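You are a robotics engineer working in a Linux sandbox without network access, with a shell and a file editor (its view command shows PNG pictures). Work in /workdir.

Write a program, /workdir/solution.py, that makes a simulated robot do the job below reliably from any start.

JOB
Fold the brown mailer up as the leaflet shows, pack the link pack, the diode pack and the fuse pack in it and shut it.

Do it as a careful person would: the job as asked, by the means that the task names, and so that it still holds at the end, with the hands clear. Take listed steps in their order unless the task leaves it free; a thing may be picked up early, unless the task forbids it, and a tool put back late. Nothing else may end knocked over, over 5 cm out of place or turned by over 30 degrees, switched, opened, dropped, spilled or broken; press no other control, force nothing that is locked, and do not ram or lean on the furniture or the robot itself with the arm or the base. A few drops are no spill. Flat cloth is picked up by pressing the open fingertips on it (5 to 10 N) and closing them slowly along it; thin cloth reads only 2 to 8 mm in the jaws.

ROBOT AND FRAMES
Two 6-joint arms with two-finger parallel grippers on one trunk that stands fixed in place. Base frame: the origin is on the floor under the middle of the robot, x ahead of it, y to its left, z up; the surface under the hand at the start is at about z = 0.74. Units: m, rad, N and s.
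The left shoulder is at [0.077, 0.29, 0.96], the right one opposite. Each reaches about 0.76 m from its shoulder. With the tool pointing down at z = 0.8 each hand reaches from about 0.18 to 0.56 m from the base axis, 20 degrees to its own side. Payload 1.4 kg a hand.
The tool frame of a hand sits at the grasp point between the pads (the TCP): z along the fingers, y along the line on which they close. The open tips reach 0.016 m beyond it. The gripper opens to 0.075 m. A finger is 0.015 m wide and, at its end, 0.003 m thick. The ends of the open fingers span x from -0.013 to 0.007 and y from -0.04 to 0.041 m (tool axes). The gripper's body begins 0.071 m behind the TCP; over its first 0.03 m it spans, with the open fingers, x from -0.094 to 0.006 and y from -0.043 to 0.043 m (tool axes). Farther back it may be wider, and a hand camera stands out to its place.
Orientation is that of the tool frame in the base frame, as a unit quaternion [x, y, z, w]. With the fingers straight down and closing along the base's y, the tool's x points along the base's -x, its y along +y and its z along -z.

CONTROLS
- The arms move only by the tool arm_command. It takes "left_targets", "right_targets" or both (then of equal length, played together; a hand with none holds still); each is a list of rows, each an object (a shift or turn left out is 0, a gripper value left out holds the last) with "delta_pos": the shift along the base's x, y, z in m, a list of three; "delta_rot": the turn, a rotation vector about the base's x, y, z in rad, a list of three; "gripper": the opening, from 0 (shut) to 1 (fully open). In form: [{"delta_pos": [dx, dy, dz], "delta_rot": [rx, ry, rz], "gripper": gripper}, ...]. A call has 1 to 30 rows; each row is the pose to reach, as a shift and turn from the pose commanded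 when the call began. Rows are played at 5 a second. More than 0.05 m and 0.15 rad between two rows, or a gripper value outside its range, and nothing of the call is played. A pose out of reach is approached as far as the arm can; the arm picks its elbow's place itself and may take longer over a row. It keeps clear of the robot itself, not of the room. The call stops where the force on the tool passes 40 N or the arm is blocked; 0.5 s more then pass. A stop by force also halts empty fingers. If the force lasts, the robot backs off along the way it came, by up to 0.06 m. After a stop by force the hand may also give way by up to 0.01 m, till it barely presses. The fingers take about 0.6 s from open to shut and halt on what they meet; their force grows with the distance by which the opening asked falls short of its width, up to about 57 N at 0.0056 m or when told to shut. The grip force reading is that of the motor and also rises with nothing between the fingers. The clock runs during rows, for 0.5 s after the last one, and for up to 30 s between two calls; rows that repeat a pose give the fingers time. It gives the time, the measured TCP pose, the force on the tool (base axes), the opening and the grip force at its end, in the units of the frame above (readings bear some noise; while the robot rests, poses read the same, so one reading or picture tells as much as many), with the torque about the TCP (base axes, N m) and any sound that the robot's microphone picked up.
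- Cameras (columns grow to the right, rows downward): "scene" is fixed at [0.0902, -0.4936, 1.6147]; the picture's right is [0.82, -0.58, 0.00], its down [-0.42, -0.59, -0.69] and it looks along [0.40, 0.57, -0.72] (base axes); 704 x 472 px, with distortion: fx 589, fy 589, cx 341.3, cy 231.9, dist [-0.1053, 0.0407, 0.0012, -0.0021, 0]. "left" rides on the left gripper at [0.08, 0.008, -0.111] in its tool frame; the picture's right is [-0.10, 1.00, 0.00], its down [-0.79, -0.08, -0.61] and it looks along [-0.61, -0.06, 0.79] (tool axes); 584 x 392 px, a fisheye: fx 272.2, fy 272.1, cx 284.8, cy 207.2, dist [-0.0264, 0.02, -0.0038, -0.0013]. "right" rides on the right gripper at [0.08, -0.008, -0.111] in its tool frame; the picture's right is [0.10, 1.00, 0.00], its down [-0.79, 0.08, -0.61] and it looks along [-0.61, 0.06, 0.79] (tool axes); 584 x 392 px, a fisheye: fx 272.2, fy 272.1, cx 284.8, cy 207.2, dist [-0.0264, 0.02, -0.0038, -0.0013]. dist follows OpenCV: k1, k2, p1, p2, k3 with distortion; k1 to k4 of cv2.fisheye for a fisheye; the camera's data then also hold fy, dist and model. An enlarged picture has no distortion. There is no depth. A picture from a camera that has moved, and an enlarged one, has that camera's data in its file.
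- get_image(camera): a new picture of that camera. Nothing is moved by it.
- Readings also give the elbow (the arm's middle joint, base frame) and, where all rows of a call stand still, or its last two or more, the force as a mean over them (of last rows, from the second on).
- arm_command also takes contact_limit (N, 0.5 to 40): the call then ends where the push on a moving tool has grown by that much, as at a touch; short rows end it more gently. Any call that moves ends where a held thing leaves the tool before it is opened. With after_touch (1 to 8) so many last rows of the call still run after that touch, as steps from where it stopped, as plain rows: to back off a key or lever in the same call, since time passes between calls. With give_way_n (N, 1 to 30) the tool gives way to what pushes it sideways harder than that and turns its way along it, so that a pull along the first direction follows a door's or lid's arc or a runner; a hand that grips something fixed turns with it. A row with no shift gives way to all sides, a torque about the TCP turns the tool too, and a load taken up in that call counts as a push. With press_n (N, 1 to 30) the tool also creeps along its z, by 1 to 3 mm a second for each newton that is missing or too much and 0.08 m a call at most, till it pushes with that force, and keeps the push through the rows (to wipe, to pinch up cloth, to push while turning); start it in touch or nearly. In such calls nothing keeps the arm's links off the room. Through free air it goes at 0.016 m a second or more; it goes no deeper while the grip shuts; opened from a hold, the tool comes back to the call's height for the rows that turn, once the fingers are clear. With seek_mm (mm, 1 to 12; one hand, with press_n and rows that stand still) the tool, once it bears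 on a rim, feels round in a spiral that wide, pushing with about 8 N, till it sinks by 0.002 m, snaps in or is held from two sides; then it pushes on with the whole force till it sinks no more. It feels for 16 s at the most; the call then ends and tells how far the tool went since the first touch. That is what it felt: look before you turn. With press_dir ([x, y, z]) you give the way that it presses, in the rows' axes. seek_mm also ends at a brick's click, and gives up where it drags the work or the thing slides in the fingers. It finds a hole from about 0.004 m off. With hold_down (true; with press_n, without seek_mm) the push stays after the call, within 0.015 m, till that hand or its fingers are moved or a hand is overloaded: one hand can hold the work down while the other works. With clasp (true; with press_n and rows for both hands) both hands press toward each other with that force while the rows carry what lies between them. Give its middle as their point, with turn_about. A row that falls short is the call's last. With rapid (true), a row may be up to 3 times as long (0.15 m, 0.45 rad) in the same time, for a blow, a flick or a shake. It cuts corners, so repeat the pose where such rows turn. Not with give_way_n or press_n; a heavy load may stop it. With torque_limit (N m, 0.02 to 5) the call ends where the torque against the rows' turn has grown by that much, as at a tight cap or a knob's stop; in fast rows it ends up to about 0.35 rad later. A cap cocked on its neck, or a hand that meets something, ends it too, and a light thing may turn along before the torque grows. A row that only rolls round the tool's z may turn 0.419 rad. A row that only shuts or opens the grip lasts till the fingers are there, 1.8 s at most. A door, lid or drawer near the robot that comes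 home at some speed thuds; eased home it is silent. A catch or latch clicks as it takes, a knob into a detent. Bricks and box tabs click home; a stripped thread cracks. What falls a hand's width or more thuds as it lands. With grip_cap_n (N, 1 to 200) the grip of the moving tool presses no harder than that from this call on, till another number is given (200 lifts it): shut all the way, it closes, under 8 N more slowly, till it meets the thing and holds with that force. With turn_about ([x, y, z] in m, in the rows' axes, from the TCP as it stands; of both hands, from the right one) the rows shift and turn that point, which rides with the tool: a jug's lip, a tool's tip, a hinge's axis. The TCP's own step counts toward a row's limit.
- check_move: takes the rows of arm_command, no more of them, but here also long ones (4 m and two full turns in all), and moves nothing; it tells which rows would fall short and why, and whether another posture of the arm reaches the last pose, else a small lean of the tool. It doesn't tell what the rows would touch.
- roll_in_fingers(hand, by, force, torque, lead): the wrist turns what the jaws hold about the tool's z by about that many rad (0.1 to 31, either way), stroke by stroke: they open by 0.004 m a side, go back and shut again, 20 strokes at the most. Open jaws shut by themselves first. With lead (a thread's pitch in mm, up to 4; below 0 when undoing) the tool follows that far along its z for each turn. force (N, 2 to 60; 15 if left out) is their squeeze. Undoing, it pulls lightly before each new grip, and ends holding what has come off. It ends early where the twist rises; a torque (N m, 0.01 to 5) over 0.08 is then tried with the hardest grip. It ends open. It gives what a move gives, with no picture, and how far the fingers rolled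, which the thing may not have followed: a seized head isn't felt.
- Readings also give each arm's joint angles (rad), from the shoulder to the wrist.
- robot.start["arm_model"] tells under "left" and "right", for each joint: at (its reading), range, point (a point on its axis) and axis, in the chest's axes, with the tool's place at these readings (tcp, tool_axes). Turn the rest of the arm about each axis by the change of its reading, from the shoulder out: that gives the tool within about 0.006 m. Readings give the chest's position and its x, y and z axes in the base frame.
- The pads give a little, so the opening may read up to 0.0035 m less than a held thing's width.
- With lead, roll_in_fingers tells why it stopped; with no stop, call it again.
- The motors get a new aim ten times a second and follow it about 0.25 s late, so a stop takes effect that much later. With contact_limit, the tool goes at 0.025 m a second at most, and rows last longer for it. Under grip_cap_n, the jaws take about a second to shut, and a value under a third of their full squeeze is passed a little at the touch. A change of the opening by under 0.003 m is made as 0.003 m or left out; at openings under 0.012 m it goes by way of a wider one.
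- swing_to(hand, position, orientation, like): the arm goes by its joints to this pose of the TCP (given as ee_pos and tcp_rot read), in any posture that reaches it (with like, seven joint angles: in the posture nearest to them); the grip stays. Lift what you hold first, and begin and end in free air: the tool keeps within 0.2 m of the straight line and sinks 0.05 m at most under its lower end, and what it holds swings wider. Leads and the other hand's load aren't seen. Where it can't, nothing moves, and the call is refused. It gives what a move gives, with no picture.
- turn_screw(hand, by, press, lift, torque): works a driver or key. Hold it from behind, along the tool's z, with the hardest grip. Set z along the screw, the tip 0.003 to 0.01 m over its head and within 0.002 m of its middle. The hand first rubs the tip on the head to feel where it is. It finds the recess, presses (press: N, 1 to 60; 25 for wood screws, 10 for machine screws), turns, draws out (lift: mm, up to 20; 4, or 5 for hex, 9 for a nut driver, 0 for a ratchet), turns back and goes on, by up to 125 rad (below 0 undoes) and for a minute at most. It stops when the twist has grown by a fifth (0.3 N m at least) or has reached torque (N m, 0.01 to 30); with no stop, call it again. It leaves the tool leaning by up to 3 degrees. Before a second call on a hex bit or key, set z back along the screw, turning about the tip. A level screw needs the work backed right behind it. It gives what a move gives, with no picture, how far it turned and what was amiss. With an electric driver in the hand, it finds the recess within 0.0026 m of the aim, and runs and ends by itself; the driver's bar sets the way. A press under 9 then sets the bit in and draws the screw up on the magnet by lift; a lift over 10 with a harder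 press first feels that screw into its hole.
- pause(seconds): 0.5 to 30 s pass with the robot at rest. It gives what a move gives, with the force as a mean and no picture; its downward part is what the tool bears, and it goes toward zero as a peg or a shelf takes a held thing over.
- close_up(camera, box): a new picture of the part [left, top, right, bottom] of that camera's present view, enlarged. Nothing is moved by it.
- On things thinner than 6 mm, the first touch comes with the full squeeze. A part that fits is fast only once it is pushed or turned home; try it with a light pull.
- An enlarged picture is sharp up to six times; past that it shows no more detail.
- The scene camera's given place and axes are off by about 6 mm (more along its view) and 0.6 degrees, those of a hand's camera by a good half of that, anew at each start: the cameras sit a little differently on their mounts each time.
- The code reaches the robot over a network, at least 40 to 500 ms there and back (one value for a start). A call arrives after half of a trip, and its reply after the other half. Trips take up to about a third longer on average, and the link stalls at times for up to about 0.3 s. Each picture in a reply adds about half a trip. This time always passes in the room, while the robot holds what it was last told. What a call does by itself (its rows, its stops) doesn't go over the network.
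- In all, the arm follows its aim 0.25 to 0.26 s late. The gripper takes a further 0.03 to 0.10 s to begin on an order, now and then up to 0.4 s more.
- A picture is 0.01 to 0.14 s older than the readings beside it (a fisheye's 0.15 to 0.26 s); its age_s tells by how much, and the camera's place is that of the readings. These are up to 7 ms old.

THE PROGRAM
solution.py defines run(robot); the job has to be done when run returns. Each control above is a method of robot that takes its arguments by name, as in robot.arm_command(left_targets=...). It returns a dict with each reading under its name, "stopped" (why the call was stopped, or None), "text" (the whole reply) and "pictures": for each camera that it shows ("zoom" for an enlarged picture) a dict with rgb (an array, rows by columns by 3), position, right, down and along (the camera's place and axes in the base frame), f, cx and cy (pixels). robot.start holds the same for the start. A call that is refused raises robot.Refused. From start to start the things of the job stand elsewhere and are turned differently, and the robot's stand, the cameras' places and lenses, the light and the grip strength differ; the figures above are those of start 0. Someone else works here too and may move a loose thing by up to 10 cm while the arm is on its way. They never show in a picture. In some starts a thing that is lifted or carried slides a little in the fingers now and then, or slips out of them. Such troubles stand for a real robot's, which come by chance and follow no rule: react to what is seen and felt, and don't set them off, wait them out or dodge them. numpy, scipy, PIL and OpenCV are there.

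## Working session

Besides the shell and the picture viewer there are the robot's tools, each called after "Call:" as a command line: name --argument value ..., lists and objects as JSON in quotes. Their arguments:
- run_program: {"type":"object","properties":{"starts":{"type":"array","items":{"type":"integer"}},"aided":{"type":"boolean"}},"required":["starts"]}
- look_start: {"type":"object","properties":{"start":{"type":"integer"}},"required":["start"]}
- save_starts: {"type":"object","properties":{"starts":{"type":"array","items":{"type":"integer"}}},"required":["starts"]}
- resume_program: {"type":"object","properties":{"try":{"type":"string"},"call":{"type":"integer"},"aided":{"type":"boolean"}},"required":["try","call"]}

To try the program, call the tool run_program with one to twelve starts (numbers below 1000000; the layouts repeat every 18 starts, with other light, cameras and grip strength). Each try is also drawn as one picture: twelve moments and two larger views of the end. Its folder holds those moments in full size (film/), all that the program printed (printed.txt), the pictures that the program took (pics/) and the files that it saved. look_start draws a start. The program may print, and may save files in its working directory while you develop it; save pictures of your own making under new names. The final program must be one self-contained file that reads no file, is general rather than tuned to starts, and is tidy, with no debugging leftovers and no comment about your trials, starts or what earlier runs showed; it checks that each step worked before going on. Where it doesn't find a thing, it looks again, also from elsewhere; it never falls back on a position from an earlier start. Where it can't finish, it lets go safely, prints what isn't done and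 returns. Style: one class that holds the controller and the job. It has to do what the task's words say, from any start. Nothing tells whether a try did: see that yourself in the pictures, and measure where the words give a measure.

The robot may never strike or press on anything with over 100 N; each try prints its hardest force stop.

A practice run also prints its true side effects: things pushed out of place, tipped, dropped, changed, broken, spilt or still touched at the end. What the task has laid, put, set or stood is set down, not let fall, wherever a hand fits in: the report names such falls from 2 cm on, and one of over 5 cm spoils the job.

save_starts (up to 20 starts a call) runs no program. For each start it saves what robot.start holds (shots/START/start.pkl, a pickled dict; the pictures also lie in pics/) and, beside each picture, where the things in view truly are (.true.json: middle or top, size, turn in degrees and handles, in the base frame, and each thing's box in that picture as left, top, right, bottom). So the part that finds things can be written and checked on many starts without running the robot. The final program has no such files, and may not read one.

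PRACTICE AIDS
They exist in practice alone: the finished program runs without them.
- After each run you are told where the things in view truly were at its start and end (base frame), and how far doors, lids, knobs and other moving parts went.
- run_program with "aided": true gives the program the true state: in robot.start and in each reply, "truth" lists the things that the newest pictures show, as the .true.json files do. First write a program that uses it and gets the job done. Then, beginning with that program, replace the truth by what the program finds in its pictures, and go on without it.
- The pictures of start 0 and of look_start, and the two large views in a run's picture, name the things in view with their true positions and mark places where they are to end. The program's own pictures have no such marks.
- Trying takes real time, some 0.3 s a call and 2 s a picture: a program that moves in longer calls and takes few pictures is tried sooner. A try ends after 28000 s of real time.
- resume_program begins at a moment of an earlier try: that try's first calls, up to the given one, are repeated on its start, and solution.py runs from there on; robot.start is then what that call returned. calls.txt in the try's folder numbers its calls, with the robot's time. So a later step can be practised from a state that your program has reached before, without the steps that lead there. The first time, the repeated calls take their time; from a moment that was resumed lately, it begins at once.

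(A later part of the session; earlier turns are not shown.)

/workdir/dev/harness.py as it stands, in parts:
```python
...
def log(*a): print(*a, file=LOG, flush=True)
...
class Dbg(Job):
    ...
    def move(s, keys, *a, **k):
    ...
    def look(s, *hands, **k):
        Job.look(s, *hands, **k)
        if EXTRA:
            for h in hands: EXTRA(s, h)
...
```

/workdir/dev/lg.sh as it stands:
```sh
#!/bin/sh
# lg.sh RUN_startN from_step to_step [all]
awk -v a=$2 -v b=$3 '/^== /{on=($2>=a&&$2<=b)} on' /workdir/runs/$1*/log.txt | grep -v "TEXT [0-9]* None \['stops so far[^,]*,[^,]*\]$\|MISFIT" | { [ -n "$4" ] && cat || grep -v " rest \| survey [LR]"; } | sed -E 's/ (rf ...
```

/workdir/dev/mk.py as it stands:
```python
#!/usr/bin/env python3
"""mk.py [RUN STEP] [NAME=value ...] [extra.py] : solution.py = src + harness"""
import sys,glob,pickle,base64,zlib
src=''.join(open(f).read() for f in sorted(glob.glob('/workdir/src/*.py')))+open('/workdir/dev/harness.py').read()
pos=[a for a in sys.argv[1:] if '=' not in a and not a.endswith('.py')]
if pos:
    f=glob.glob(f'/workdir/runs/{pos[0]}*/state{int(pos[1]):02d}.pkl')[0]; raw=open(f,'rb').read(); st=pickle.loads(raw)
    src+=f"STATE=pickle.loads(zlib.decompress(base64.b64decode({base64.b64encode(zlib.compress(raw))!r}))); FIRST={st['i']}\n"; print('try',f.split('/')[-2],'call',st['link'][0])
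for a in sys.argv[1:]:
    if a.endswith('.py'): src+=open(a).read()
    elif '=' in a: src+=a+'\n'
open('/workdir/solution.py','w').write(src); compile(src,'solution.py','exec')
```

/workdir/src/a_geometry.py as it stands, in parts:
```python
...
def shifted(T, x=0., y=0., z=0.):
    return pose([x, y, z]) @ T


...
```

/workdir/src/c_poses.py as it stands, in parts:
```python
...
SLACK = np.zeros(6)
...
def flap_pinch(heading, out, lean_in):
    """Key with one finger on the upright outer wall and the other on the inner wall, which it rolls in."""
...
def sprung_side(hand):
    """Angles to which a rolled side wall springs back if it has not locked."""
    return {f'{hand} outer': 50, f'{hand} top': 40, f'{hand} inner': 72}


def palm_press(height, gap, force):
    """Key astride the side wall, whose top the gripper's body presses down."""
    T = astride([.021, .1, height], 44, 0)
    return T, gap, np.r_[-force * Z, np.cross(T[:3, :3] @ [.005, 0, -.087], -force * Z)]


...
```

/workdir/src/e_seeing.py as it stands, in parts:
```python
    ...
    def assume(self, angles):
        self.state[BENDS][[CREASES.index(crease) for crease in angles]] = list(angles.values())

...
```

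View /workdir/pics/lay.png

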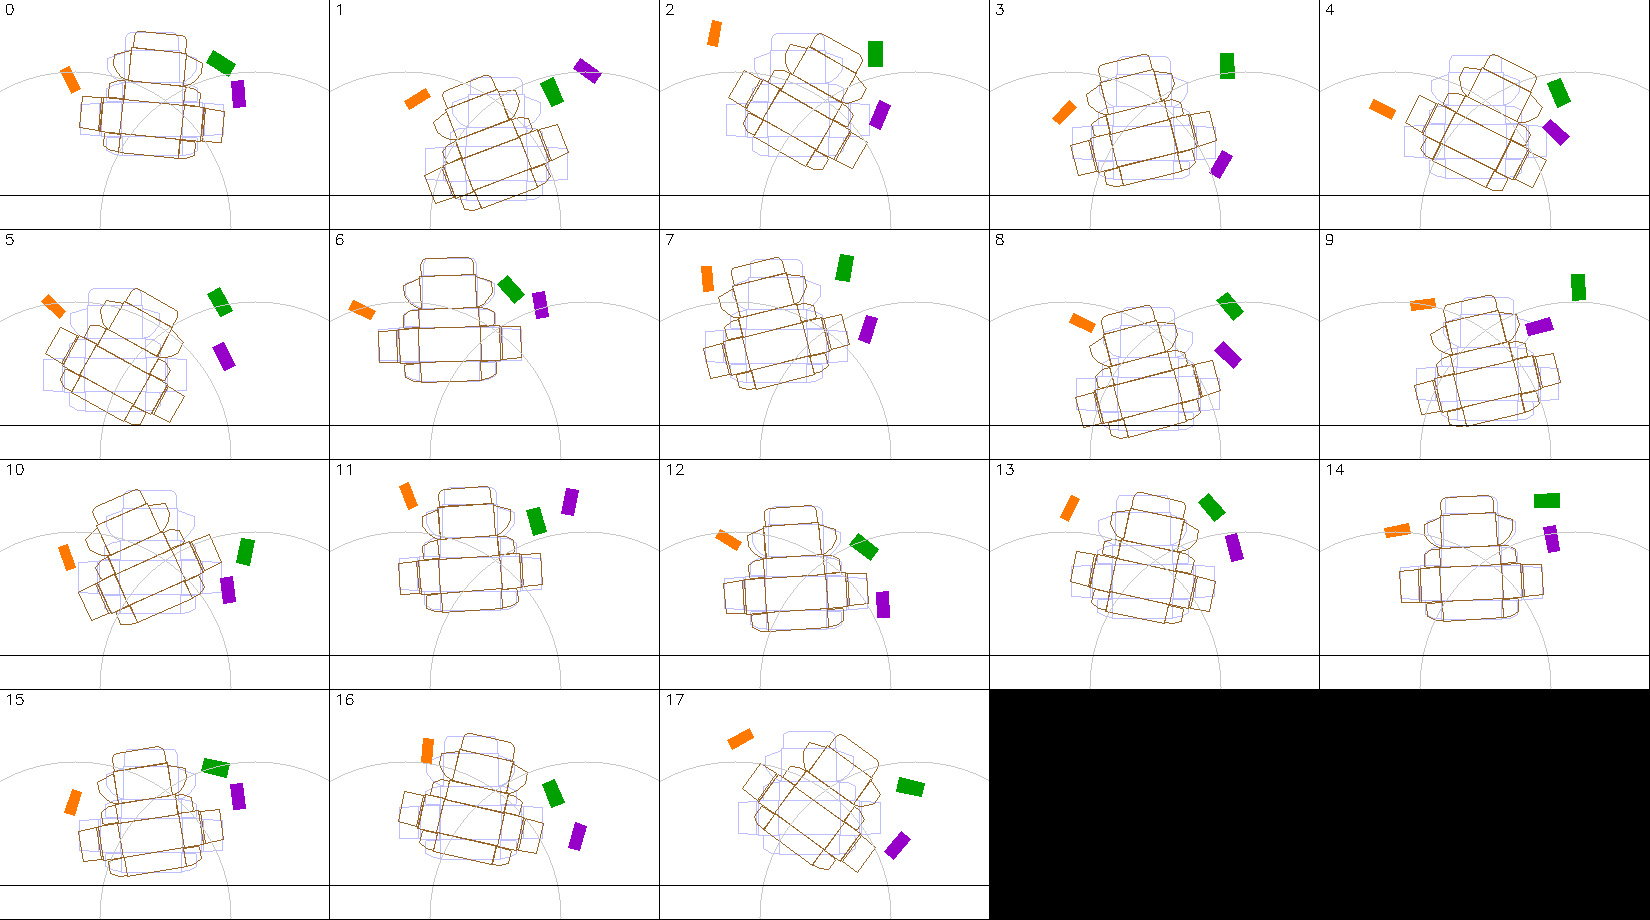

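```bash
cd /workdir; for s in 0 3 5 10 12; do echo "--- $s"; W=185 dev/lg.sh 071_start$s 11 11 | grep -v "TEXT\|withdraw\|steady" | sed -E 's/ (lfe|lid|li|lt|rw|tuck)=-?[0-9]+//g; s/stopped in row/row/; s/the force on the tool passed its limit//' | tail -n +4 | cut -c1-150 | head -34; done
```

```text
--- 0
  161 t346 push_flap R(7,160,90)e(-8,17,-10)g19.5f[1,6,2] box(3,1)-0 back=89 rfe=85 rbe=88 ro=38 rt=13 ri=53
  163 t349 push_flap R(13,94,80)e(-8,-9,-1)g74.6f[-3,4,4] box(2,7)1 back=84 R*
  164 t351 push_flap R(20,82,69)e(-1,-4,0)g47.0f[0,2,5] box(2,7)1 front=85 back=84 R*
  165 t353 push_flap R(22,82,61)e(1,-4,2)g41.3f[-5,5,7] box(2,7)1 front=85 back=84 R*
  166 t355 lock_side R(24,86,44)e(3,-5,4)g29.1f[-2,5,4] box(2,7)1 front=85 back=84 R*
  167 t357 lock_side R(24,89,39)e(3,-7,8)g20.5f[-6,6,6] box(2,6)1 front=85 back=84 R*
  168 t359 lock_side R(25,92,38)e(4,-8,12)g16.6f[-6,6,8] box(2,6)1 front=85 back=84 R*
  169 t361 lock_side R(25,92,19)e(4,-8,8)g14.1f[-1,-2,14] box(2,6)1 front=85 back=84 R*
  170 t363 lock_side R(25,94,17)e(4,-6,6)g9.0f[-2,1,23] box(2,6)1 front=85 back=84 R*
  171 t365 lock_side R(22,96,14)e(1,-4,3)g8.6f[-2,1,25] box(2,6)1 front=85 back=84 R*
  172 t367 lock_side R(22,97,14)e(1,-3,3)g8.6f[-3,1,25] box(2,6)1 front=85 back=84 R*
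  173 t368 lock_side R(22,97,14)e(1,-3,3)g8.6f[-3,1,25] box(2,6)1 front=85 back=84 R*
  174 t370 lock_side R(21,98,12)e(0,-2,1)g8.6f[-2,2,26] box(2,6)1 front=85 back=84 R*
  175 t372 lock_side R(23,92,15)e(2,-8,7)g18.2f[-4,0,24] box(2,6)1 front=85 back=84 R*
  176 t374 lock_side R(20,100,99)e(-1,0,2)g26.2f[-2,1,-3] box(1,6)1 back=84 rfe=85 rbe=88 ro=52 rt=37 ri=75
  LOC v37 [ 0.38   0.07  -0.232] 0.4s 0.95 off(2,-0)0.1/8/-3 rt=37/40 ri=75/72/5
  180 t381 push_outer_wall R(18,158,115)e(-3,1,-6)g74.9f[0,-1,2] box(2,-0)-1 back=91 rfe=85 rbe=88 ro=52 rt=37 ri=75
  181 t382 push_outer_wall R(17,150,59)e(-4,3,-4)g74.9f[-3,3,4] box(2,-0)-1 back=91 rfe=85 rbe=88 ro=52 rt=37 ri=75
  182 t386 push_outer_wall R(19,86,65)e(-2,-6,2)g59.5f[0,0,3] box(1,1)-1 front=84 back=91 rfe=88 rbe=89 ro=83 rt=38 ri=79
  183 t389 lock_side R(22,90,45)e(1,-1,4)g36.5f[-6,9,9] box(1,2)-1 front=85 back=91 rfe=89 rbe=89 ro=85 rt=40 ri=94
  184 t390 lock_side R(27,89,45)e(6,-7,14)g36.8f[-8,9,10] box(3,2)1 front=85 back=91 rfe=89 rbe=89 ro=85 rt=41 ri=94
  185 t392 lock_side R(28,87,44)e(7,-13,18)g37.8f[-8,8,10] box(4,3)1 front=85 back=91 rfe=89 rbe=89 ro=85 rt=43 ri=94
  LOC v38 [ 0.379  0.07  -0.287] 0.4s 0.95 off(2,4)0.2 BAD/4/-4 rt=37/43! ri=75/74/5
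  191 t403 push_outer_wall R(19,161,115)e(-2,4,-6)g74.9f[0,-1,4] box(0,0)0 back=86 rfe=85 rbe=88 ro=52 rt=37 ri=75
  192 t405 push_outer_wall R(18,149,56)e(-3,2,-7)g74.9f[-3,3,3] box(0,0)0 back=86 rfe=85 rbe=88 ro=52 rt=37 ri=75
  193 t408 push_outer_wall R(18,83,67)e(-3,-8,4)g57.6f[-1,0,2] box(0,0)0 front=85 back=86 rfe=89 rbe=89 ro=88 rt=36 ri=74
  194 t411 lock_side R(21,92,39)e(0,1,-1)g26.2f[-4,5,4] box(0,1)0 front=84 back=86 R*
  195 t412 lock_side R(23,97,33)e(2,1,1)g14.7f[-3,7,4] box(0,0)0 front=84 back=86 R*
  196 t414 lock_side R(24,100,29)e(3,0,3)g9.0f[-2,3,3] box(0,1)0 front=84 back=86 R*
  197 t416 lock_side R(25,99,17)e(4,-1,6)g9.0f[-1,1,16] box(0,1)0 front=84 back=86 R*
  198 t418 lock_side R(23,99,16)e(2,-1,5)g9.0f[-2,0,22] box(0,1)0 front=84 back=86 R*
  199 t419 lock_side R(21,102,13)e(0,2,2)g9.0f[-2,1,26] box(0,1)0 front=84 back=86 R*
  200 t421 lock_side R(22,102,13)e(1,2,2)g8.6f[-2,1,27] box(0,1)0 front=84 back=86 R*
  201 t422 lock_side R(22,102,13)e(1,2,2)g8.6f[-1,2,26] box(0,1)0 front=84 back=86 R*
--- 3
  142 t292 push_flap R(6,161,93)e(-9,18,-6)g19.6f[4,6,0] box(2,1)-0 back=89 rfe=87 rbe=84 ro=41 rt=12 ri=47
  144 t295 push_flap R(12,98,81)e(-9,-5,-1)g74.7f[-4,4,3] box(2,2)1 back=85 R*
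  145 t296 push_flap R(17,85,67)e(-4,-1,-1)g50.9f[0,0,4] box(2,2)1 front=84 back=85 R*
  146 t298 push_flap R(20,86,59)e(-1,0,1)g42.2f[-4,5,5] box(2,2)1 front=84 back=85 R*
  147 t300 lock_side R(22,91,41)e(1,-0,1)g27.2f[-3,5,4] box(2,2)1 front=84 back=85 R*
  148 t302 lock_side R(22,92,39)e(1,-3,8)g19.6f[-6,6,6] box(2,2)1 front=84 back=85 R*
  149 t303 lock_side R(24,96,37)e(3,-4,11)g16.7f[-5,4,8] box(2,2)1 front=84 back=85 R*
  150 t306 lock_side R(25,97,18)e(4,-3,7)g13.5f[-1,1,16] box(2,2)1 front=84 back=85 R*
  151 t307 lock_side R(25,101,17)e(4,1,6)g9.1f[-1,-1,20] box(2,2)1 front=84 back=85 R*
  152 t309 lock_side R(23,103,14)e(2,3,3)g9.1f[-1,-3,26] box(2,2)1 front=84 back=85 R*
  153 t310 lock_side R(23,104,14)e(2,4,3)g9.1f[-1,-2,26] box(2,2)1 front=84 back=85 R*
  154 t312 lock_side R(22,104,13)e(1,4,2)g8.6f[-2,0,27] box(2,2)1 front=84 back=85 R*
  155 t313 lock_side R(20,104,10)e(-1,4,-1)g8.6f[-1,0,28] box(2,2)1 front=84 back=85 R*
  156 t315 lock_side R(24,98,14)e(3,-2,6)g17.5f[-4,0,26] box(2,2)1 front=84 back=85 R*
  157 t318 lock_side R(19,100,99)e(-2,-0,2)g25.5f[0,-1,-4] box(2,2)1 back=85 rfe=86 rbe=83 ro=52 rt=39 ri=74
  LOC v32 [0.38  0.056 0.989] 0.3s 0.96 off(3,-0)0.3/-2 rt=39/41 ri=74/74/2!
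  161 t323 push_outer_wall R(15,162,114)e(-6,4,-7)g75.0f[0,-1,3] box(3,-0)0 back=89 rfe=86 rbe=86 ro=50 rt=39 ri=74
  162 t325 push_outer_wall R(16,153,58)e(-5,5,-6)g75.0f[-4,3,2] box(2,-0)0 back=89 rfe=86 rbe=86 ro=50 rt=39 ri=74
  163 t328 push_outer_wall R(18,85,67)e(-3,-6,4)g60.4f[-1,1,3] box(2,0)-1 front=84 back=89 rfe=89 rbe=89 ro=87 rt=39 ri=74
  164 t331 lock_side R(17,93,36)e(-4,2,-4)g28.5f[-2,5,3] box(2,1)-1 front=84 back=89 rfe=89 rbe=89 ro=88 rt=51 ri=100
  165 t332 lock_side R(18,97,31)e(-3,2,-0)g16.3f[-4,6,4] box(2,1)-1 front=84 back=89 R*
  166 t334 lock_side R(20,101,29)e(-1,1,3)g8.4f[-4,5,4] box(2,1)-1 front=84 back=89 R*
  167 t335 lock_side R(18,101,26)e(-3,1,15)g8.6f[-9,3,24] box(2,1)-1 front=84 back=89 R*
  168 t337 lock_side R(18,102,22)e(-3,2,11)g8.6f[-10,4,29] box(2,1)-1 front=84 back=89 R*
  169 t339 lock_side R(18,103,21)e(-3,3,10)g8.6f[-12,4,32] box(2,1)0 front=84 back=89 R*
  170 t340 lock_side R(18,103,21)e(-3,3,10)g8.6f[-12,5,33] box(2,1)0 front=84 back=89 R*
  171 t341 lock_side R(18,104,21)e(-3,4,10)g8.7f[-11,5,32] box(2,1)0 front=84 back=89 R*
  172 t343 lock_side R(18,104,20)e(-3,4,9)g8.7f[-11,4,34] box(2,1)0 front=84 back=89 R*
  173 t344 lock_side R(19,100,15)e(0,0,0)g17.9f[-2,-1,4] box(2,1)0 front=84 back=88 R* heard: click, click STOP row 2 (right hand): the force on the t
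  LOC v33 [0.377 0.057 2.975] 3.9s 0.98 off(2,1)0.3/7!/-7!/25/-5 rt=87/13!/14
--- 5
  160 t355 push_flap R(7,159,90)e(-8,16,-10)g19.7f[0,7,5] box(1,-0)0 back=92 rfe=87 rbe=88 ro=38 rt=13 ri=53
  162 t358 push_flap R(13,97,80)e(-8,-6,-2)g74.5f[-5,4,3] box(1,7)0 back=84 rfe=88 rbe=88 ro=79 rt=10 ri=66
  163 t360 push_flap R(18,83,65)e(-3,-2,-4)g51.0f[0,0,4] box(1,7)0 front=86 back=84 rfe=88 rbe=88 ro=82 rt=12 ri=86
  164 t362 push_flap R(19,80,59)e(-2,-5,0)g42.2f[-3,4,4] box(1,7)0 front=86 back=84 R*
  165 t364 lock_side R(23,85,44)e(2,-6,3)g28.2f[-4,5,4] box(1,7)0 front=86 back=84 R*
  166 t366 lock_side R(22,86,40)e(1,-9,8)g18.7f[-6,6,7] box(1,7)0 front=86 back=84 R*
  167 t367 lock_side R(23,89,37)e(2,-11,11)g16.0f[-7,6,8] box(1,7)1 front=86 back=84 R*
  168 t370 lock_side R(25,91,19)e(4,-9,8)g12.9f[-2,-1,16] box(1,7)1 front=86 back=85 R*
  169 t372 lock_side R(24,94,17)e(3,-6,6)g8.8f[-1,0,19] box(1,6)1 front=86 back=85 R*
  170 t374 lock_side R(22,97,14)e(1,-3,3)g8.8f[-2,0,26] box(1,6)1 front=86 back=85 R*
  171 t376 lock_side R(22,96,15)e(1,-4,4)g8.5f[-3,1,26] box(1,6)1 front=86 back=85 R*
  172 t377 lock_side R(22,96,15)e(1,-4,4)g8.5f[-3,2,26] box(1,6)1 front=86 back=85 R*
  173 t379 lock_side R(21,98,11)e(-0,-2,0)g8.5f[-2,1,26] box(1,6)1 front=86 back=85 R*
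  174 t381 lock_side R(23,91,16)e(2,-9,8)g18.4f[-3,0,25] box(1,6)1 front=86 back=85 R*
  175 t384 lock_side R(21,98,101)e(0,-2,4)g26.5f[-1,1,-3] box(1,6)1 back=84 rfe=87 rbe=88 ro=52 rt=38 ri=74
  LOC v38 [0.382 0.097 2.136] 0.4s 0.99 off(-1,-1)0.1/7/-3 rt=38/42 ri=74/73/4!
  179 t391 push_outer_wall R(20,159,116)e(-1,2,-5)g75.1f[0,-1,3] box(-1,-1)-1 back=88 rfe=87 rbe=88 ro=52 rt=38 ri=74
  180 t392 push_outer_wall R(18,147,59)e(-3,-0,-4)g75.1f[-4,4,3] box(-1,-1)-1 back=88 rfe=87 rbe=88 ro=52 rt=38 ri=74
  181 t396 push_outer_wall R(21,84,66)e(-0,-7,3)g57.8f[2,-2,1] box(-1,-0)-1 front=86 back=88 rfe=89 rbe=89 ro=88 rt=37 ri=74
  182 t399 lock_side R(21,91,39)e(-0,0,-2)g28.9f[-2,6,4] box(-2,-0)-1 front=86 back=88 R*
  183 t400 lock_side R(21,96,31)e(0,1,-0)g15.6f[-4,7,3] box(-2,-0)-1 front=86 back=88 R*
  184 t402 lock_side R(22,99,30)e(1,-1,4)g8.5f[-4,5,4] box(-2,-0)-1 front=86 back=88 R*
  185 t404 lock_side R(22,100,26)e(1,0,15)g8.8f[-8,3,21] box(-1,-0)-1 front=86 back=88 R*
  186 t406 lock_side R(24,101,22)e(3,1,11)g8.8f[-6,2,24] box(-1,-0)-1 front=86 back=88 R*
  187 t408 lock_side R(24,102,17)e(3,2,6)g8.8f[-7,4,25] box(-1,-0)-1 front=86 back=88 R*
  188 t409 lock_side R(24,102,17)e(3,2,6)g8.8f[-7,4,26] box(-1,-0)-1 front=86 back=88 R*
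  189 t411 lock_side R(24,102,17)e(3,2,6)g8.8f[-6,3,26] box(-1,-0)-1 front=86 back=88 R*
  190 t413 lock_side R(23,103,15)e(2,3,4)g8.8f[-5,2,25] box(-1,-0)-1 front=86 back=88 R*
  191 t414 lock_side R(25,97,17)e(4,-3,9)g18.0f[-3,0,24] box(-1,-0)-1 front=86 back=88 R*
  192 t418 lock_side R(22,98,100)e(1,-2,3)g25.8f[-1,1,-3] box(-2,-0)-1 back=88 rfe=87 rbe=88 ro=52 rt=41 ri=74
  LOC v39 [0.381 0.097 1.926] 0.4s 0.97 off(-0,-1)-0.7/6 rt=41/43 ri=74/75
  196 t424 push_outer_wall R(19,161,118)e(-2,4,-3)g74.8f[0,-1,3] box(-0,-1)-1 back=88 rfe=87 rbe=88 ro=52 rt=41 ri=74
  197 t426 push_outer_wall R(18,150,61)e(-3,3,-2)g74.8f[-4,3,2] box(-0,-1)-1 back=88 rfe=87 rbe=88 ro=52 rt=41 ri=74
  198 t430 push_outer_wall R(18,82,67)e(-3,-9,4)g60.5f[1,0,1] box(-0,-1)-1 front=86 back=88 rfe=89 rbe=89 ro=87 rt=41 ri=74
--- 10
  173 t347 push_flap R(6,158,90)e(-9,14,-9)g19.6f[3,6,0] box(4,2)1 back=89 rfe=87 rbe=85 ro=40 rt=12 ri=48
  175 t350 push_flap R(14,94,80)e(-7,-9,-2)g74.6f[-4,3,4] box(4,9)2 back=82 rfe=89 rbe=89 ro=85 rt=11 ri=56
  176 t352 push_flap R(21,80,69)e(-0,-5,1)g45.3f[1,1,5] box(4,9)2 front=85 back=82 R*
  177 t354 push_flap R(24,78,62)e(3,-8,3)g42.5f[-2,4,5] box(4,9)2 front=85 back=82 R*
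  178 t356 lock_side R(26,81,47)e(5,-10,7)g28.6f[-3,4,4] box(4,9)2 front=85 back=82 R*
  179 t357 lock_side R(26,83,43)e(5,-12,11)g18.9f[-6,5,7] box(4,9)2 front=85 back=82 R*
  180 t359 lock_side R(27,86,41)e(6,-14,15)g14.3f[-6,4,7] box(4,9)2 front=85 back=82 R*
  181 t362 lock_side R(26,88,18)e(5,-12,7)g9.9f[1,0,13] box(4,9)2 front=85 back=82 R*
  182 t363 lock_side R(25,89,16)e(4,-11,5)g9.2f[1,-1,16] box(4,9)2 front=85 back=82 R*
  183 t365 lock_side R(23,91,14)e(2,-9,3)g9.2f[0,0,23] box(4,9)2 front=85 back=82 R*
  184 t366 lock_side R(23,91,14)e(2,-9,3)g9.2f[0,-1,22] box(4,9)2 front=85 back=82 R*
  185 t368 lock_side R(23,91,13)e(2,-9,2)g9.2f[-2,0,23] box(3,9)2 front=85 back=83 R*
  186 t370 lock_side R(22,92,12)e(1,-8,1)g9.2f[-1,-2,23] box(3,9)2 front=85 back=83 R*
  187 t371 lock_side R(23,86,14)e(2,-14,6)g18.0f[0,-1,21] box(3,9)2 front=86 back=83 R* heard: click, click
  188 t374 lock_side R(22,97,99)e(1,-3,2)g26.2f[0,0,-3] box(3,9)2 back=86 R*
  LOC v44 [0.386 0.064 3.206] 0.4s 0.97 off(1,2)-0.2/8! rt=80/90!/5
--- 12
  163 t330 push_flap R(9,140,102)e(-6,-3,3)g20.0f[6,-1,0] box(2,1)-1 back=89 rfe=87 rbe=86 ro=57 rt=10 ri=42
  164 t331 push_flap R(14,92,82)e(-7,-11,0)g75.1f[-4,3,3] box(2,1)-1 back=89 rfe=89 rbe=89 ro=87 rt=13 ri=55
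  165 t333 push_flap R(18,85,65)e(-3,-1,-3)g48.7f[1,1,4] box(2,1)-1 front=85 back=89 R*
  166 t335 push_flap R(20,86,57)e(-1,0,-2)g42.9f[-4,5,5] box(2,1)-1 front=85 back=89 R*
  167 t337 lock_side R(23,91,41)e(2,0,1)g26.7f[-4,5,4] box(2,1)-1 front=85 back=89 R*
  168 t338 lock_side R(23,95,38)e(2,-0,6)g18.3f[-6,7,7] box(2,1)-1 front=85 back=89 R*
  169 t340 lock_side R(24,97,36)e(3,-3,10)g16.2f[-7,5,8] box(2,1)-1 front=85 back=89 R*
  170 t342 lock_side R(27,99,20)e(6,-1,9)g13.6f[0,-2,16] box(2,1)-1 front=85 back=89 R*
  171 t344 lock_side R(26,102,18)e(5,2,7)g9.0f[-2,3,25] box(2,1)-1 front=85 back=89 R*
  172 t346 lock_side R(24,106,14)e(3,6,3)g8.4f[-1,0,27] box(2,1)-1 front=85 back=89 R*
  173 t347 lock_side R(24,106,14)e(3,6,3)g8.4f[-2,0,27] box(2,1)-1 front=85 back=89 R*
  174 t349 lock_side R(24,106,14)e(3,6,3)g8.4f[-1,-1,27] box(2,1)-1 front=85 back=89 R*
  175 t350 lock_side R(23,108,12)e(2,8,1)g8.4f[-2,1,30] box(2,1)-1 front=85 back=89 R*
  176 t352 lock_side R(24,100,15)e(3,0,7)g17.4f[-5,0,26] box(2,1)-1 front=85 back=89 R*
  177 t355 lock_side R(21,99,100)e(-0,-1,3)g25.5f[-1,-1,-3] box(1,1)-1 back=89 rfe=87 rbe=86 ro=52 rt=38 ri=75
  LOC v36 [0.384 0.06  0.683] 0.4s 0.99 off(1,0)-0.9/-2 rt=38/42 ri=75/74
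  181 t360 push_outer_wall R(18,159,118)e(-3,2,-3)g75.1f[0,-1,4] box(1,0)-1 back=89 rfe=87 rbe=86 ro=52 rt=38 ri=75
  182 t362 push_outer_wall R(16,150,58)e(-5,3,-5)g75.1f[-3,4,2] box(1,0)-1 back=89 rfe=87 rbe=86 ro=52 rt=38 ri=75
  183 t366 push_outer_wall R(19,84,67)e(-2,-7,4)g57.7f[0,-1,3] box(1,0)-1 front=85 back=89 rfe=89 rbe=89 ro=88 rt=38 ri=74
  184 t368 lock_side R(20,90,38)e(-1,-1,-2)g28.7f[-4,4,4] box(1,0)-1 front=85 back=89 R*
  185 t369 lock_side R(20,97,31)e(-1,1,-1)g14.8f[-3,5,3] box(1,0)-1 front=85 back=89 R*
  186 t371 lock_side R(21,99,30)e(-0,-1,4)g8.7f[-4,5,5] box(1,0)-1 front=85 back=89 R*
  187 t373 lock_side R(21,100,28)e(-0,0,17)g8.4f[-9,4,26] box(1,0)-1 front=85 back=89 R*
  188 t374 lock_side R(19,102,24)e(-2,2,13)g8.4f[-10,4,31] box(1,0)-1 front=85 back=89 R*
  189 t376 lock_side R(19,102,24)e(-2,2,13)g8.4f[-10,6,34] box(2,1)-1 front=85 back=89 R*
  190 t377 lock_side R(19,102,24)e(-2,2,13)g8.4f[-11,5,34] box(2,1)-1 front=85 back=89 R*
  191 t379 lock_side R(19,103,23)e(-2,3,12)g8.4f[-11,6,34] box(2,1)-1 front=85 back=89 R*
  192 t380 lock_side R(18,104,22)e(-3,4,11)g8.4f[-11,5,35] box(2,1)-1 front=85 back=89 R*
  193 t381 lock_side R(19,99,15)e(0,0,0)g17.7f[-1,0,4] box(2,1)-1 front=87 back=89 R* heard: click, click STOP row 2 (right hand): the force on the to
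  LOC v37 [0.384 0.061 1.05 ] 0.4s 0.93 off(1,1)-1.3/4/-3 rt=92/40!
```

```bash
cd /workdir; cat > dev/side.py <<'E'
"""side.py RUN step [step...] : compact lock_side table"""
import sys,re,glob
def table(run,steps):
    on=False; out=[]
    for l in open(glob.glob(f'/workdir/runs/{run}*/log.txt')[0]):
        if l.startswith('== '): on=int(l.split()[1]) in steps; continue
        m=re.match(r'\s+(\d+) t\d+ (\w+) ([LR])\((\S+?),(\S+?),(\S+?)\)e\S+?g([\d.]+)f\[(\S+?),(\S+?),(\S+?)\].*box\((\S+?),(\S+?)\)',l)
        if on and m and m[2]=='lock_side':
            h=m[3].lower(); a=dict(re.findall(r'(\w+)=(-?\d+)',l)); k=1 if h=='l' else -1
            out.append(f"{m[1]}:{int(m[4])-int(m[11])},{int(m[5])-k*int(m[12])},{m[6]} g{float(m[7]):.0f} f{m[10]} {a.get(h+'o')}/{a.get(h+'t')}/{a.get(h+'i')} F{a.get('front','')}B{a.get('back','')}"+(' CLICK' if 'click' in l else '')+(' STOP' if 'STOP' in l else ''))
        elif on and out and 'LOC' in l: print(' | '.join(out[2:])); out=[]
if __name__=='__main__': table(sys.argv[1],[int(a) for a in sys.argv[2:]])
E
for s in 0 3 5 10 12; do echo "--- $s"; python3 dev/side.py 071_start$s 11 15 | head -4; done
```

```text
--- 0
168:23,98,38 g17 f8 90/35/129 F85B84 | 169:23,98,19 g14 f14 90/50/123 F85B84 | 170:23,100,17 g9 f23 90/61/119 F85B84 | 171:20,102,14 g9 f25 90/61/118 F85B84 | 172:20,103,14 g9 f25 90/61/118 F85B84 | 173:20,103,14 g9 f25 90/61/118 F85B84 | 174:19,104,12 g9 f26 90/61/118 F85B84 | 175:21,98,15 g18 f24 89/66/104 F85B84 | 176:19,106,99 g26 f-3 52/37/75 FB84
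185:24,90,44 g38 f10 85/43/94 F85B91
196:24,101,29 g9 f3 90/59/121 F84B86 | 197:25,100,17 g9 f16 90/62/117 F84B86 | 198:23,100,16 g9 f22 90/65/115 F84B86 | 199:21,103,13 g9 f26 90/68/112 F84B86 | 200:22,103,13 g9 f27 90/68/112 F84B86 | 201:22,103,13 g9 f26 90/68/112 F84B86 | 202:20,103,10 g9 f28 90/68/112 F84B86 | 203:23,98,14 g18 f26 89/75/97 F84B86 | 204:22,99,101 g26 f-4 52/41/75 FB86
213:24,100,29 g8 f3 90/61/118 F84B88 | 214:22,100,25 g9 f24 90/62/118 F84B88 | 215:21,100,22 g9 f28 90/62/118 F84B88 | 216:21,101,19 g9 f30 90/62/118 F84B88 | 217:20,102,18 g9 f28 90/62/118 F84B88 | 218:20,101,19 g9 f29 90/62/118 F84B88 | 219:19,103,17 g9 f30 90/62/118 F84B88 | 220:22,100,17 g18 f6 90/88/92 F84B88 CLICK STOP
--- 3
149:22,98,37 g17 f8 90/35/129 F84B85 | 150:23,99,18 g14 f16 90/52/122 F84B85 | 151:23,103,17 g9 f20 90/60/120 F84B85 | 152:21,105,14 g9 f26 90/62/118 F84B85 | 153:21,106,14 g9 f26 90/64/116 F84B85 | 154:20,106,13 g9 f27 90/64/116 F84B85 | 155:18,106,10 g9 f28 90/64/116 F84B85 | 156:22,100,14 g18 f26 89/75/97 F84B85 | 157:17,102,99 g26 f-4 52/39/74 FB85
166:18,102,29 g8 f4 90/60/119 F84B89 | 167:16,102,26 g9 f24 90/61/119 F84B89 | 168:16,103,22 g9 f29 90/61/119 F84B89 | 169:16,104,21 g9 f32 90/61/118 F84B89 | 170:16,104,21 g9 f33 90/62/118 F84B89 | 171:16,105,21 g9 f32 90/62/118 F84B89 | 172:16,105,20 g9 f34 90/63/117 F84B89 | 173:17,101,15 g18 f4 90/88/92 F84B88 CLICK STOP
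222:23,98,29 g15 f7 90/41/128 FB | 223:25,101,17 g9 f22 90/60/119 FB | 224:24,103,13 g9 f28 90/66/114 FB | 225:21,106,11 g9 f30 90/70/110 FB | 226:21,106,10 g9 f30 90/70/110 FB | 227:21,106,10 g9 f30 90/70/110 FB | 228:19,105,10 g9 f31 90/70/110 FB | 229:22,100,10 g18 f26 90/90/90 FB CLICK | 230:17,99,101 g26 f-4 90/90/89 FB
--- 5
167:22,96,37 g16 f8 90/36/129 F86B84 | 168:24,98,19 g13 f16 90/52/123 F86B85 | 169:23,100,17 g9 f19 90/59/120 F86B85 | 170:21,103,14 g9 f26 90/61/118 F86B85 | 171:21,102,15 g8 f26 90/62/118 F86B85 | 172:21,102,15 g8 f26 90/62/118 F86B85 | 173:20,104,11 g8 f26 90/62/118 F86B85 | 174:22,97,16 g18 f25 89/68/102 F86B85 | 175:20,104,101 g26 f-3 52/38/74 FB84
184:24,99,30 g8 f4 90/59/121 F86B88 | 185:23,100,26 g9 f21 90/60/119 F86B88 | 186:25,101,22 g9 f24 90/61/119 F86B88 | 187:25,102,17 g9 f25 90/62/117 F86B88 | 188:25,102,17 g9 f26 90/63/117 F86B88 | 189:25,102,17 g9 f26 90/64/116 F86B88 | 190:24,103,15 g9 f25 90/64/116 F86B88 | 191:26,97,17 g18 f24 89/75/96 F86B88 | 192:24,98,100 g26 f-3 52/41/74 FB88
201:22,98,31 g8 f4 90/61/119 F86B88 | 202:22,99,28 g9 f23 90/61/119 F86B88 | 203:21,100,24 g9 f27 90/61/118 F86B88 | 204:20,102,23 g9 f29 90/62/118 F86B88 | 205:20,102,22 g9 f30 90/62/117 F86B88 | 206:20,102,22 g9 f29 90/63/117 F86B89 | 207:19,104,20 g9 f31 90/64/116 F86B89 | 208:20,99,16 g18 f4 90/92/89 F88B88 CLICK STOP
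257:19,102,22 g3 f2 None/None/None FB
--- 10
180:23,95,41 g14 f7 90/40/127 F85B82 | 181:22,97,18 g10 f13 90/58/120 F85B82 | 182:21,98,16 g9 f16 90/62/118 F85B82 | 183:19,100,14 g9 f23 90/70/110 F85B82 | 184:19,100,14 g9 f22 90/72/109 F85B82 | 185:20,100,13 g9 f23 90/72/108 F85B83 | 186:19,101,12 g9 f23 90/73/107 F85B83 | 187:20,95,14 g18 f21 90/80/99 F86B83 CLICK | 188:19,106,99 g26 f-3 90/81/99 FB86
235:26,94,35 g16 f9 90/35/131 FB | 236:28,97,19 g10 f15 90/55/123 FB | 237:27,99,17 g9 f22 90/60/120 FB | 238:23,99,13 g9 f26 90/61/118 FB | 239:24,100,14 g9 f26 90/64/116 FB | 240:23,99,13 g9 f26 90/64/116 FB | 241:22,102,11 g9 f26 90/64/116 FB | 242:26,95,14 g18 f25 89/74/97 FB | 243:23,94,102 g26 f-4 52/40/75 FB
252:25,98,30 g9 f7 90/60/120 FB | 253:27,98,26 g9 f27 90/61/119 FB | 254:26,98,22 g9 f27 90/61/118 FB | 255:25,99,19 g9 f29 90/62/118 FB | 256:25,99,19 g9 f30 90/63/117 FB | 257:25,99,19 g9 f29 90/64/116 FB | 258:24,99,18 g9 f30 90/64/116 FB | 259:25,97,16 g18 f6 90/92/88 FB CLICK STOP
--- 12
169:22,98,36 g16 f8 90/36/130 F85B89 | 170:25,100,20 g14 f16 90/51/123 F85B89 | 171:24,103,18 g9 f25 90/59/120 F85B89 | 172:22,107,14 g8 f27 90/60/120 F85B89 | 173:22,107,14 g8 f27 90/60/120 F85B89 | 174:22,107,14 g8 f27 90/60/120 F85B89 | 175:21,109,12 g8 f30 90/60/120 F85B89 | 176:22,101,15 g17 f26 89/71/100 F85B89 | 177:20,100,100 g26 f-3 52/38/75 FB89
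186:20,99,30 g9 f5 90/60/120 F85B89 | 187:20,100,28 g8 f26 90/60/119 F85B89 | 188:18,102,24 g8 f31 90/60/119 F85B89 | 189:17,103,24 g8 f34 90/61/119 F85B89 | 190:17,103,24 g8 f34 90/61/119 F85B89 | 191:17,104,23 g8 f34 90/61/119 F85B89 | 192:16,105,22 g8 f35 90/61/119 F85B89 | 193:17,100,15 g18 f4 90/92/87 F87B89 CLICK STOP
242:22,97,29 g16 f8 90/40/128 FB | 243:24,100,16 g12 f24 90/55/122 FB | 244:21,102,12 g9 f29 90/61/119 FB | 245:19,103,10 g9 f30 90/62/118 FB | 246:18,103,10 g9 f29 90/63/117 FB | 247:18,103,10 g9 f29 90/65/115 FB | 248:17,104,8 g9 f32 90/68/112 FB | 249:20,97,10 g18 f29 89/76/95 FB | 250:24,101,97 g26 f-4 52/40/75 FB
259:20,101,26 g9 f9 90/61/119 FB | 260:24,102,14 g9 f24 90/76/104 FB | 261:23,102,12 g9 f27 90/81/100 FB CLICK | 262:20,98,8 g18 f30 90/90/90 FB | 263:20,98,98 g26 f-4 90/90/89 FB
```

```bash
cd /workdir; cat dev/ed.py; cat > /tmp/x.py <<'E'
def lock_side(s, hand):
    s.move({hand: [flap_pinch(208, .036, 22), flap_pinch(220, .037, 19), flap_pinch(232, .038, 15)]}, step=.004)
    T, _, force = flap_pinch(255, .041, 4)
    s.move({hand: (T, .0165, force)}, step=.006)
    s.move({hand: palm_press(.026, GAP, 0)}, hold=4)
    for force in (6, 12, 17, 21, 24):
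        s.move({hand: palm_press(.011, None, force)}, step=.006, hold=3)
        log('   ff', s.reading[f'{hand}_finger_force'])
        if 'click' in s.reading['text']: break
    s.move({hand: palm_press(.008, .018, 19)}, hold=4, grip_cap_n=20)
    T = palm_press(.012, 0, 0)[0]
    s.move({hand: [(T, .026, SLACK), shifted(T, z=.02), shifted(T, z=.085)]}, step=.025, hold=1)
    s.assume({f'{hand} front ear': 88, f'{hand} back ear': 88, **sprung_side(hand)})
    s.look(hand, expected=dict.fromkeys(sprung_side(hand), 90))
Dbg.lock_side=lock_side
E
python3 dev/mk.py 071_start12 11 LAST=11 GAP=.0098 /tmp/x.py
```

```text
def sub(f,a,b):
    f='/workdir/src/'+{'a':'a_geometry','b':'b_vision','c':'c_poses','d':'d_control','e':'e_seeing','f':'f_packs','g':'g_fold'}[f]+'.py' if len(f)==1 else f
    s=open(f).read(); assert s.count(a)==1,(f,a[:80],s.count(a)); open(f,'w').write(s.replace(a,b))
try 071_start12 call 160
```

Call:
resume_program --try "071_start12" --call 160 --aided true

```text
start 12: the program ran to its end; ended at 384 s after 34 calls; force stops 1, the hardest at 40 N; side effects: mailer lid is still touched; mailer left dust is still touched; picture: runs/072_start12/film.png
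truly, at the start (base frame, m): brown mailer middle [0.374, 0.098, 0.741], turned -86.0 degrees; link pack middle [0.336, -0.191, 0.748], turned 2.0 degrees; brown mailer inside top [0.378, 0.099, 0.743], turned -86.0 degrees; diode pack middle [0.528, -0.129, 0.748], turned -128.0 degrees; fuse pack middle [0.551, 0.324, 0.748], turned -122.0 degrees; brown mailer right front ear middle [0.294, -0.032, 0.741], turned to -0.0 degrees (shut 90.0, open 0.0); brown mailer right wall top middle [0.385, -0.073, 0.741], turned to 0.0 degrees (shut 90.0, open 0.0); brown mailer right inner wall middle [0.387, -0.108, 0.741], turned to 0.0 degrees (shut 90.0, open 0.0); brown mailer right outer wall middle [0.382, -0.037, 0.741], turned to -0.0 degrees (shut 90.0, open 0.0); brown mailer left outer wall middle [0.365, 0.234, 0.741], turned to -0.0 degrees (shut 90.0, open 0.0); brown mailer left front ear middle [0.278, 0.218, 0.741], turned to -0.0 degrees (shut 90.0, open 0.0); brown mailer left wall top middle [0.363, 0.27, 0.741], turned to 0.0 degrees (shut 90.0, open 0.0); brown mailer left inner wall middle [0.36, 0.305, 0.741], turned to 0.0 degrees (shut 90.0, open 0.0); brown mailer right back ear middle [0.469, -0.021, 0.741], turned to 0.0 degrees (shut 90.0, open 0.0); four-stud strip middle [0.33, -0.25, 0.745], turned -3.0 degrees; brown mailer front wall middle [0.285, 0.093, 0.741], turned to 0.0 degrees (shut 90.0, open 0.0)
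truly, at the end (base frame, m): brown mailer middle [0.38, 0.063, 0.741], turned -90.0 degrees; link pack middle [0.288, -0.207, 0.748], turned 4.0 degrees; brown mailer inside top [0.384, 0.063, 0.743], turned -90.0 degrees; diode pack middle [0.47, -0.2, 0.748], turned -129.0 degrees; fuse pack middle [0.551, 0.324, 0.748], turned -122.0 degrees; brown mailer left lid wing middle [0.435, 0.179, 0.862], turned to 1.2 degrees (shut 90.0, open 0.0); brown mailer left back ear middle [0.436, 0.188, 0.773], turned to 0.4 degrees (shut 90.0, open 0.0); brown mailer lid middle [0.437, 0.063, 0.861], turned to -0.5 degrees (shut 90.0, open 0.0); brown mailer back wall middle [0.437, 0.063, 0.774], turned to 90.3 degrees (shut 90.0, open 0.0); brown mailer left outer wall middle [0.38, 0.199, 0.742], turned to 0.3 degrees (shut 90.0, open 0.0); brown mailer tuck flap middle [0.437, 0.063, 0.945], turned to 0.0 degrees (shut 90.0, open 0.0); brown mailer right lid wing middle [0.435, -0.053, 0.862], turned to 5.7 degrees (shut 90.0, open 0.0); brown mailer left wall top middle [0.379, 0.235, 0.742], turned to -0.2 degrees (shut 90.0, open 0.0); brown mailer left front ear middle [0.317, 0.187, 0.772], turned to -12.3 degrees (shut 90.0, open 0.0); brown mailer right wall top middle [0.381, -0.037, 0.807], turned to 90.2 degrees (shut 90.0, open 0.0); brown mailer left inner wall middle [0.379, 0.268, 0.753], turned to 21.3 degrees (shut 90.0, open 0.0)
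truly, parts that move: brown mailer right front ear turns from 90 (shut) to 0 (open) degrees: -0 at the start, -27.9 to 149.9 on the way, 89.5 at the end; brown mailer right wall top turns from 90 (shut) to 0 (open) degrees: 0 at the start, -0.8 to 90.5 on the way, 90.2 at the end; brown mailer right inner wall turns from 90 (shut) to 0 (open) degrees: 0 at the start, 0 to 134.1 on the way, 89.1 at the end; brown mailer right outer wall turns from 90 (shut) to 0 (open) degrees: -0 at the start, -0.1 to 90.4 on the way, 89.6 at the end; brown mailer left outer wall turns from 90 (shut) to 0 (open) degrees: -0 at the start, -0.1 to 0.7 on the way, 0.3 at the end; brown mailer left front ear turns from 90 (shut) to 0 (open) degrees: -0 at the start, -27.9 to -0 on the way, -12.3 at the end; brown mailer left wall top turns from 90 (shut) to 0 (open) degrees: 0 at the start, -0.2 to 0.9 on the way, -0.2 at the end; brown mailer left inner wall turns from 90 (shut) to 0 (open) degrees: 0 at the start, 0 to 51 on the way, 21.3 at the end
END right side 194 384  box(1,2)-1 back=90 lfe=-12 li=21 lw=1 rt=90 rw=6
```

```bash
cd /workdir; sed -i 's/print(\x27 | \x27.join(out\[2:\]))/print(" | ".join(out[1:]))/' dev/side.py; python3 dev/side.py 072_start12 11; grep -c . runs/072_start12/log.txt; grep "ff" runs/072_start12/log.txt | tr '\n' ' ' | cut -c1-300
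```

```text
168:21,96,37 g18 f7 90/27/134 F85B89 | 169:22,98,36 g16 f7 90/37/129 F85B89 | 170:26,102,20 g11 f11 90/54/123 F85B89 | 173:24,101,19 g8 f19 90/59/121 F85B89 | 174:22,104,17 g8 f24 90/59/121 F85B89 | 175:22,107,14 g8 f25 90/59/121 F85B89 | 176:19,106,12 g8 f29 90/59/121 F85B89 | 177:23,101,15 g18 f26 89/76/95 F85B89 | 178:19,100,100 g26 f-2 52/40/75 FB89
186:21,98,31 g14 f3 90/58/114 F85B89 | 187:21,100,28 g10 f4 90/60/119 F85B89 | 188:20,101,17 g10 f14 90/78/102 F85B90 | 189:21,102,16 g10 f20 90/80/100 F88B90 CLICK | 190:20,99,13 g18 f25 90/90/90 F88B90 | 191:19,102,100 g26 f-3 90/90/89 FB90
42
   ff 8.2    ff 59.4    ff 59.0    ff 59.1    ff 59.1   LOC v36 [0.384 0.061 0.738] 0.3s 0.98 off(1,-0)-1.0 lid=1/4 lw=1/-2 rt=40/42 ri=75/75    ff 0.2    ff 1.1   LOC v37 [0.383 0.06  0.872] 0.3s 0.97 off(1,2)-1.1 lid=-0/6! rt=90/90 
```

```bash
cd /workdir; grep -E "^  (TEXT |MISFIT )?(16[4-9]|17[0-3]) " runs/072_start12/log.txt | sed -E 's/ (lfe|lid|li|lt|rw|tuck|lw|rfe|rbe)=-?[0-9]+//g' | cut -c1-330; sed -n '169,173p' runs/072_start12/calls.txt | cut -c1-300
```

```text
  164 t332 push_flap R(15,93,83)e(-6,-10,1)g75.1f[-4,3,2] box(2,1)-1 back=89 ro=89 rt=12 ri=51
  165 t333 push_flap R(19,85,66)e(-2,-1,-3)g51.6f[1,0,4] box(2,1)-1 front=85 back=89 ro=90 rt=14 ri=75
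  166 t335 push_flap R(21,86,56)e(0,1,-2)g41.8f[-4,5,4] box(2,1)-1 front=85 back=89 ro=90 rt=11 ri=98
  167 t337 lock_side R(23,90,41)e(2,-1,1)g29.9f[-2,5,4] box(2,1)-1 front=85 back=89 ro=89 rt=8 ri=134
  168 t339 lock_side R(23,95,37)e(2,-1,6)g18.3f[-5,6,7] box(2,1)-1 front=85 back=89 ro=90 rt=27 ri=134
  169 t341 lock_side R(24,97,36)e(3,-3,10)g15.7f[-6,5,7] box(2,1)-1 front=85 back=89 ro=90 rt=37 ri=129
  170 t343 lock_side R(28,101,20)e(7,1,9)g11.0f[-2,0,11] box(2,1)-1 front=85 back=89 ro=90 rt=54 ri=123
  TEXT 171 stopped in row 5 (right hand): the held thing left the tool; the commanded pose is now the ['stopped in row 5 (right hand): the held thing left the tool; the commanded pose is now the measured one']
  173 t347 lock_side R(26,100,19)e(5,-0,8)g8.1f[0,1,19] box(2,1)-1 front=85 back=89 ro=90 rt=59 ri=121
169 341.0 s arm_command
170 342.9 s arm_command
171 344.7 s arm_command
172 345.9 s arm_command
173 346.9 s arm_command
```

```bash
cd /workdir; sed -i 's/palm_press(.011, None, force)/palm_press(.011, GAP, force)/' /tmp/x.py; python3 dev/mk.py 071_start12 11 LAST=11 GAP=.0098 /tmp/x.py
```

```text
try 071_start12 call 160
```

Call:
resume_program --try "071_start12" --call 160 --aided true

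```text
start 12: the program ran to its end; ended at 463 s after 75 calls; force stops 0; side effects: none; picture: runs/073_start12/film.png
truly, at the start (base frame, m): brown mailer middle [0.374, 0.098, 0.741], turned -86.0 degrees; link pack middle [0.336, -0.191, 0.748], turned 2.0 degrees; brown mailer inside top [0.378, 0.099, 0.743], turned -86.0 degrees; diode pack middle [0.528, -0.129, 0.748], turned -128.0 degrees; fuse pack middle [0.551, 0.324, 0.748], turned -122.0 degrees; brown mailer right front ear middle [0.294, -0.032, 0.741], turned to -0.0 degrees (shut 90.0, open 0.0); brown mailer right wall top middle [0.385, -0.073, 0.741], turned to 0.0 degrees (shut 90.0, open 0.0); brown mailer right inner wall middle [0.387, -0.108, 0.741], turned to 0.0 degrees (shut 90.0, open 0.0); brown mailer right outer wall middle [0.382, -0.037, 0.741], turned to -0.0 degrees (shut 90.0, open 0.0); brown mailer left outer wall middle [0.365, 0.234, 0.741], turned to -0.0 degrees (shut 90.0, open 0.0); brown mailer left front ear middle [0.278, 0.218, 0.741], turned to -0.0 degrees (shut 90.0, open 0.0); brown mailer left wall top middle [0.363, 0.27, 0.741], turned to 0.0 degrees (shut 90.0, open 0.0); brown mailer left inner wall middle [0.36, 0.305, 0.741], turned to 0.0 degrees (shut 90.0, open 0.0); brown mailer right back ear middle [0.469, -0.021, 0.741], turned to 0.0 degrees (shut 90.0, open 0.0); four-stud strip middle [0.33, -0.25, 0.745], turned -3.0 degrees; brown mailer front wall middle [0.285, 0.093, 0.741], turned to 0.0 degrees (shut 90.0, open 0.0)
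truly, at the end (base frame, m): brown mailer middle [0.339, 0.039, 0.742], turned -69.0 degrees; link pack middle [0.288, -0.207, 0.748], turned 4.0 degrees; brown mailer inside top [0.343, 0.04, 0.743], turned -69.0 degrees; diode pack middle [0.47, -0.2, 0.748], turned -129.0 degrees; fuse pack middle [0.551, 0.324, 0.748], turned -122.0 degrees; brown mailer right wall top middle [0.392, -0.096, 0.795], turned to 39.7 degrees (shut 90.0, open 0.0); brown mailer right inner wall middle [0.381, -0.068, 0.809], turned to 69.9 degrees (shut 90.0, open 0.0); brown mailer left lid wing middle [0.423, 0.197, 0.832], turned to 1.4 degrees (shut 90.0, open 0.0); brown mailer right front ear middle [0.345, -0.068, 0.774], turned to 86.3 degrees (shut 90.0, open 0.0); brown mailer right outer wall middle [0.384, -0.077, 0.767], turned to 50.2 degrees (shut 90.0, open 0.0); brown mailer left back ear middle [0.365, 0.184, 0.765], turned to 0.4 degrees (shut 90.0, open 0.0); brown mailer left inner wall middle [0.264, 0.23, 0.753], turned to 21.1 degrees (shut 90.0, open 0.0); four-stud strip middle [0.33, -0.25, 0.745], turned -3.0 degrees; brown mailer left wall top middle [0.277, 0.199, 0.742], turned to -0.2 degrees (shut 90.0, open 0.0); brown mailer right back ear middle [0.431, -0.034, 0.781], turned to 86.1 degrees (shut 90.0, open 0.0); brown mailer left outer wall middle [0.29, 0.166, 0.742], turned to 0.0 degrees (shut 90.0, open 0.0)
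truly, parts that move: brown mailer right front ear turns from 90 (shut) to 0 (open) degrees: -0 at the start, -0 to 90 on the way, 86.3 at the end; brown mailer right wall top turns from 90 (shut) to 0 (open) degrees: 0 at the start, -0.7 to 76 on the way, 39.7 at the end; brown mailer right inner wall turns from 90 (shut) to 0 (open) degrees: 0 at the start, 0 to 135 on the way, 69.9 at the end; brown mailer right outer wall turns from 90 (shut) to 0 (open) degrees: -0 at the start, -0 to 90.4 on the way, 50.2 at the end; brown mailer left outer wall turns from 90 (shut) to 0 (open) degrees: -0 at the start, -0 to 0.3 on the way, 0 at the end; brown mailer left front ear turns from 90 (shut) to 0 (open) degrees: -0 at the start, -12.3 to -0 on the way, -12.2 at the end; brown mailer left wall top turns from 90 (shut) to 0 (open) degrees: 0 at the start, -0.2 to 0 on the way, -0.2 at the end; brown mailer left inner wall turns from 90 (shut) to 0 (open) degrees: 0 at the start, 0 to 21.3 on the way, 21.1 at the end
Stopped: the right top would not stay folded. Not done: right side
END right side 235 463  box(-51,-26)14 li=21 lw=1 rfe=86 rbe=86 ro=50 rt=40 ri=70
```

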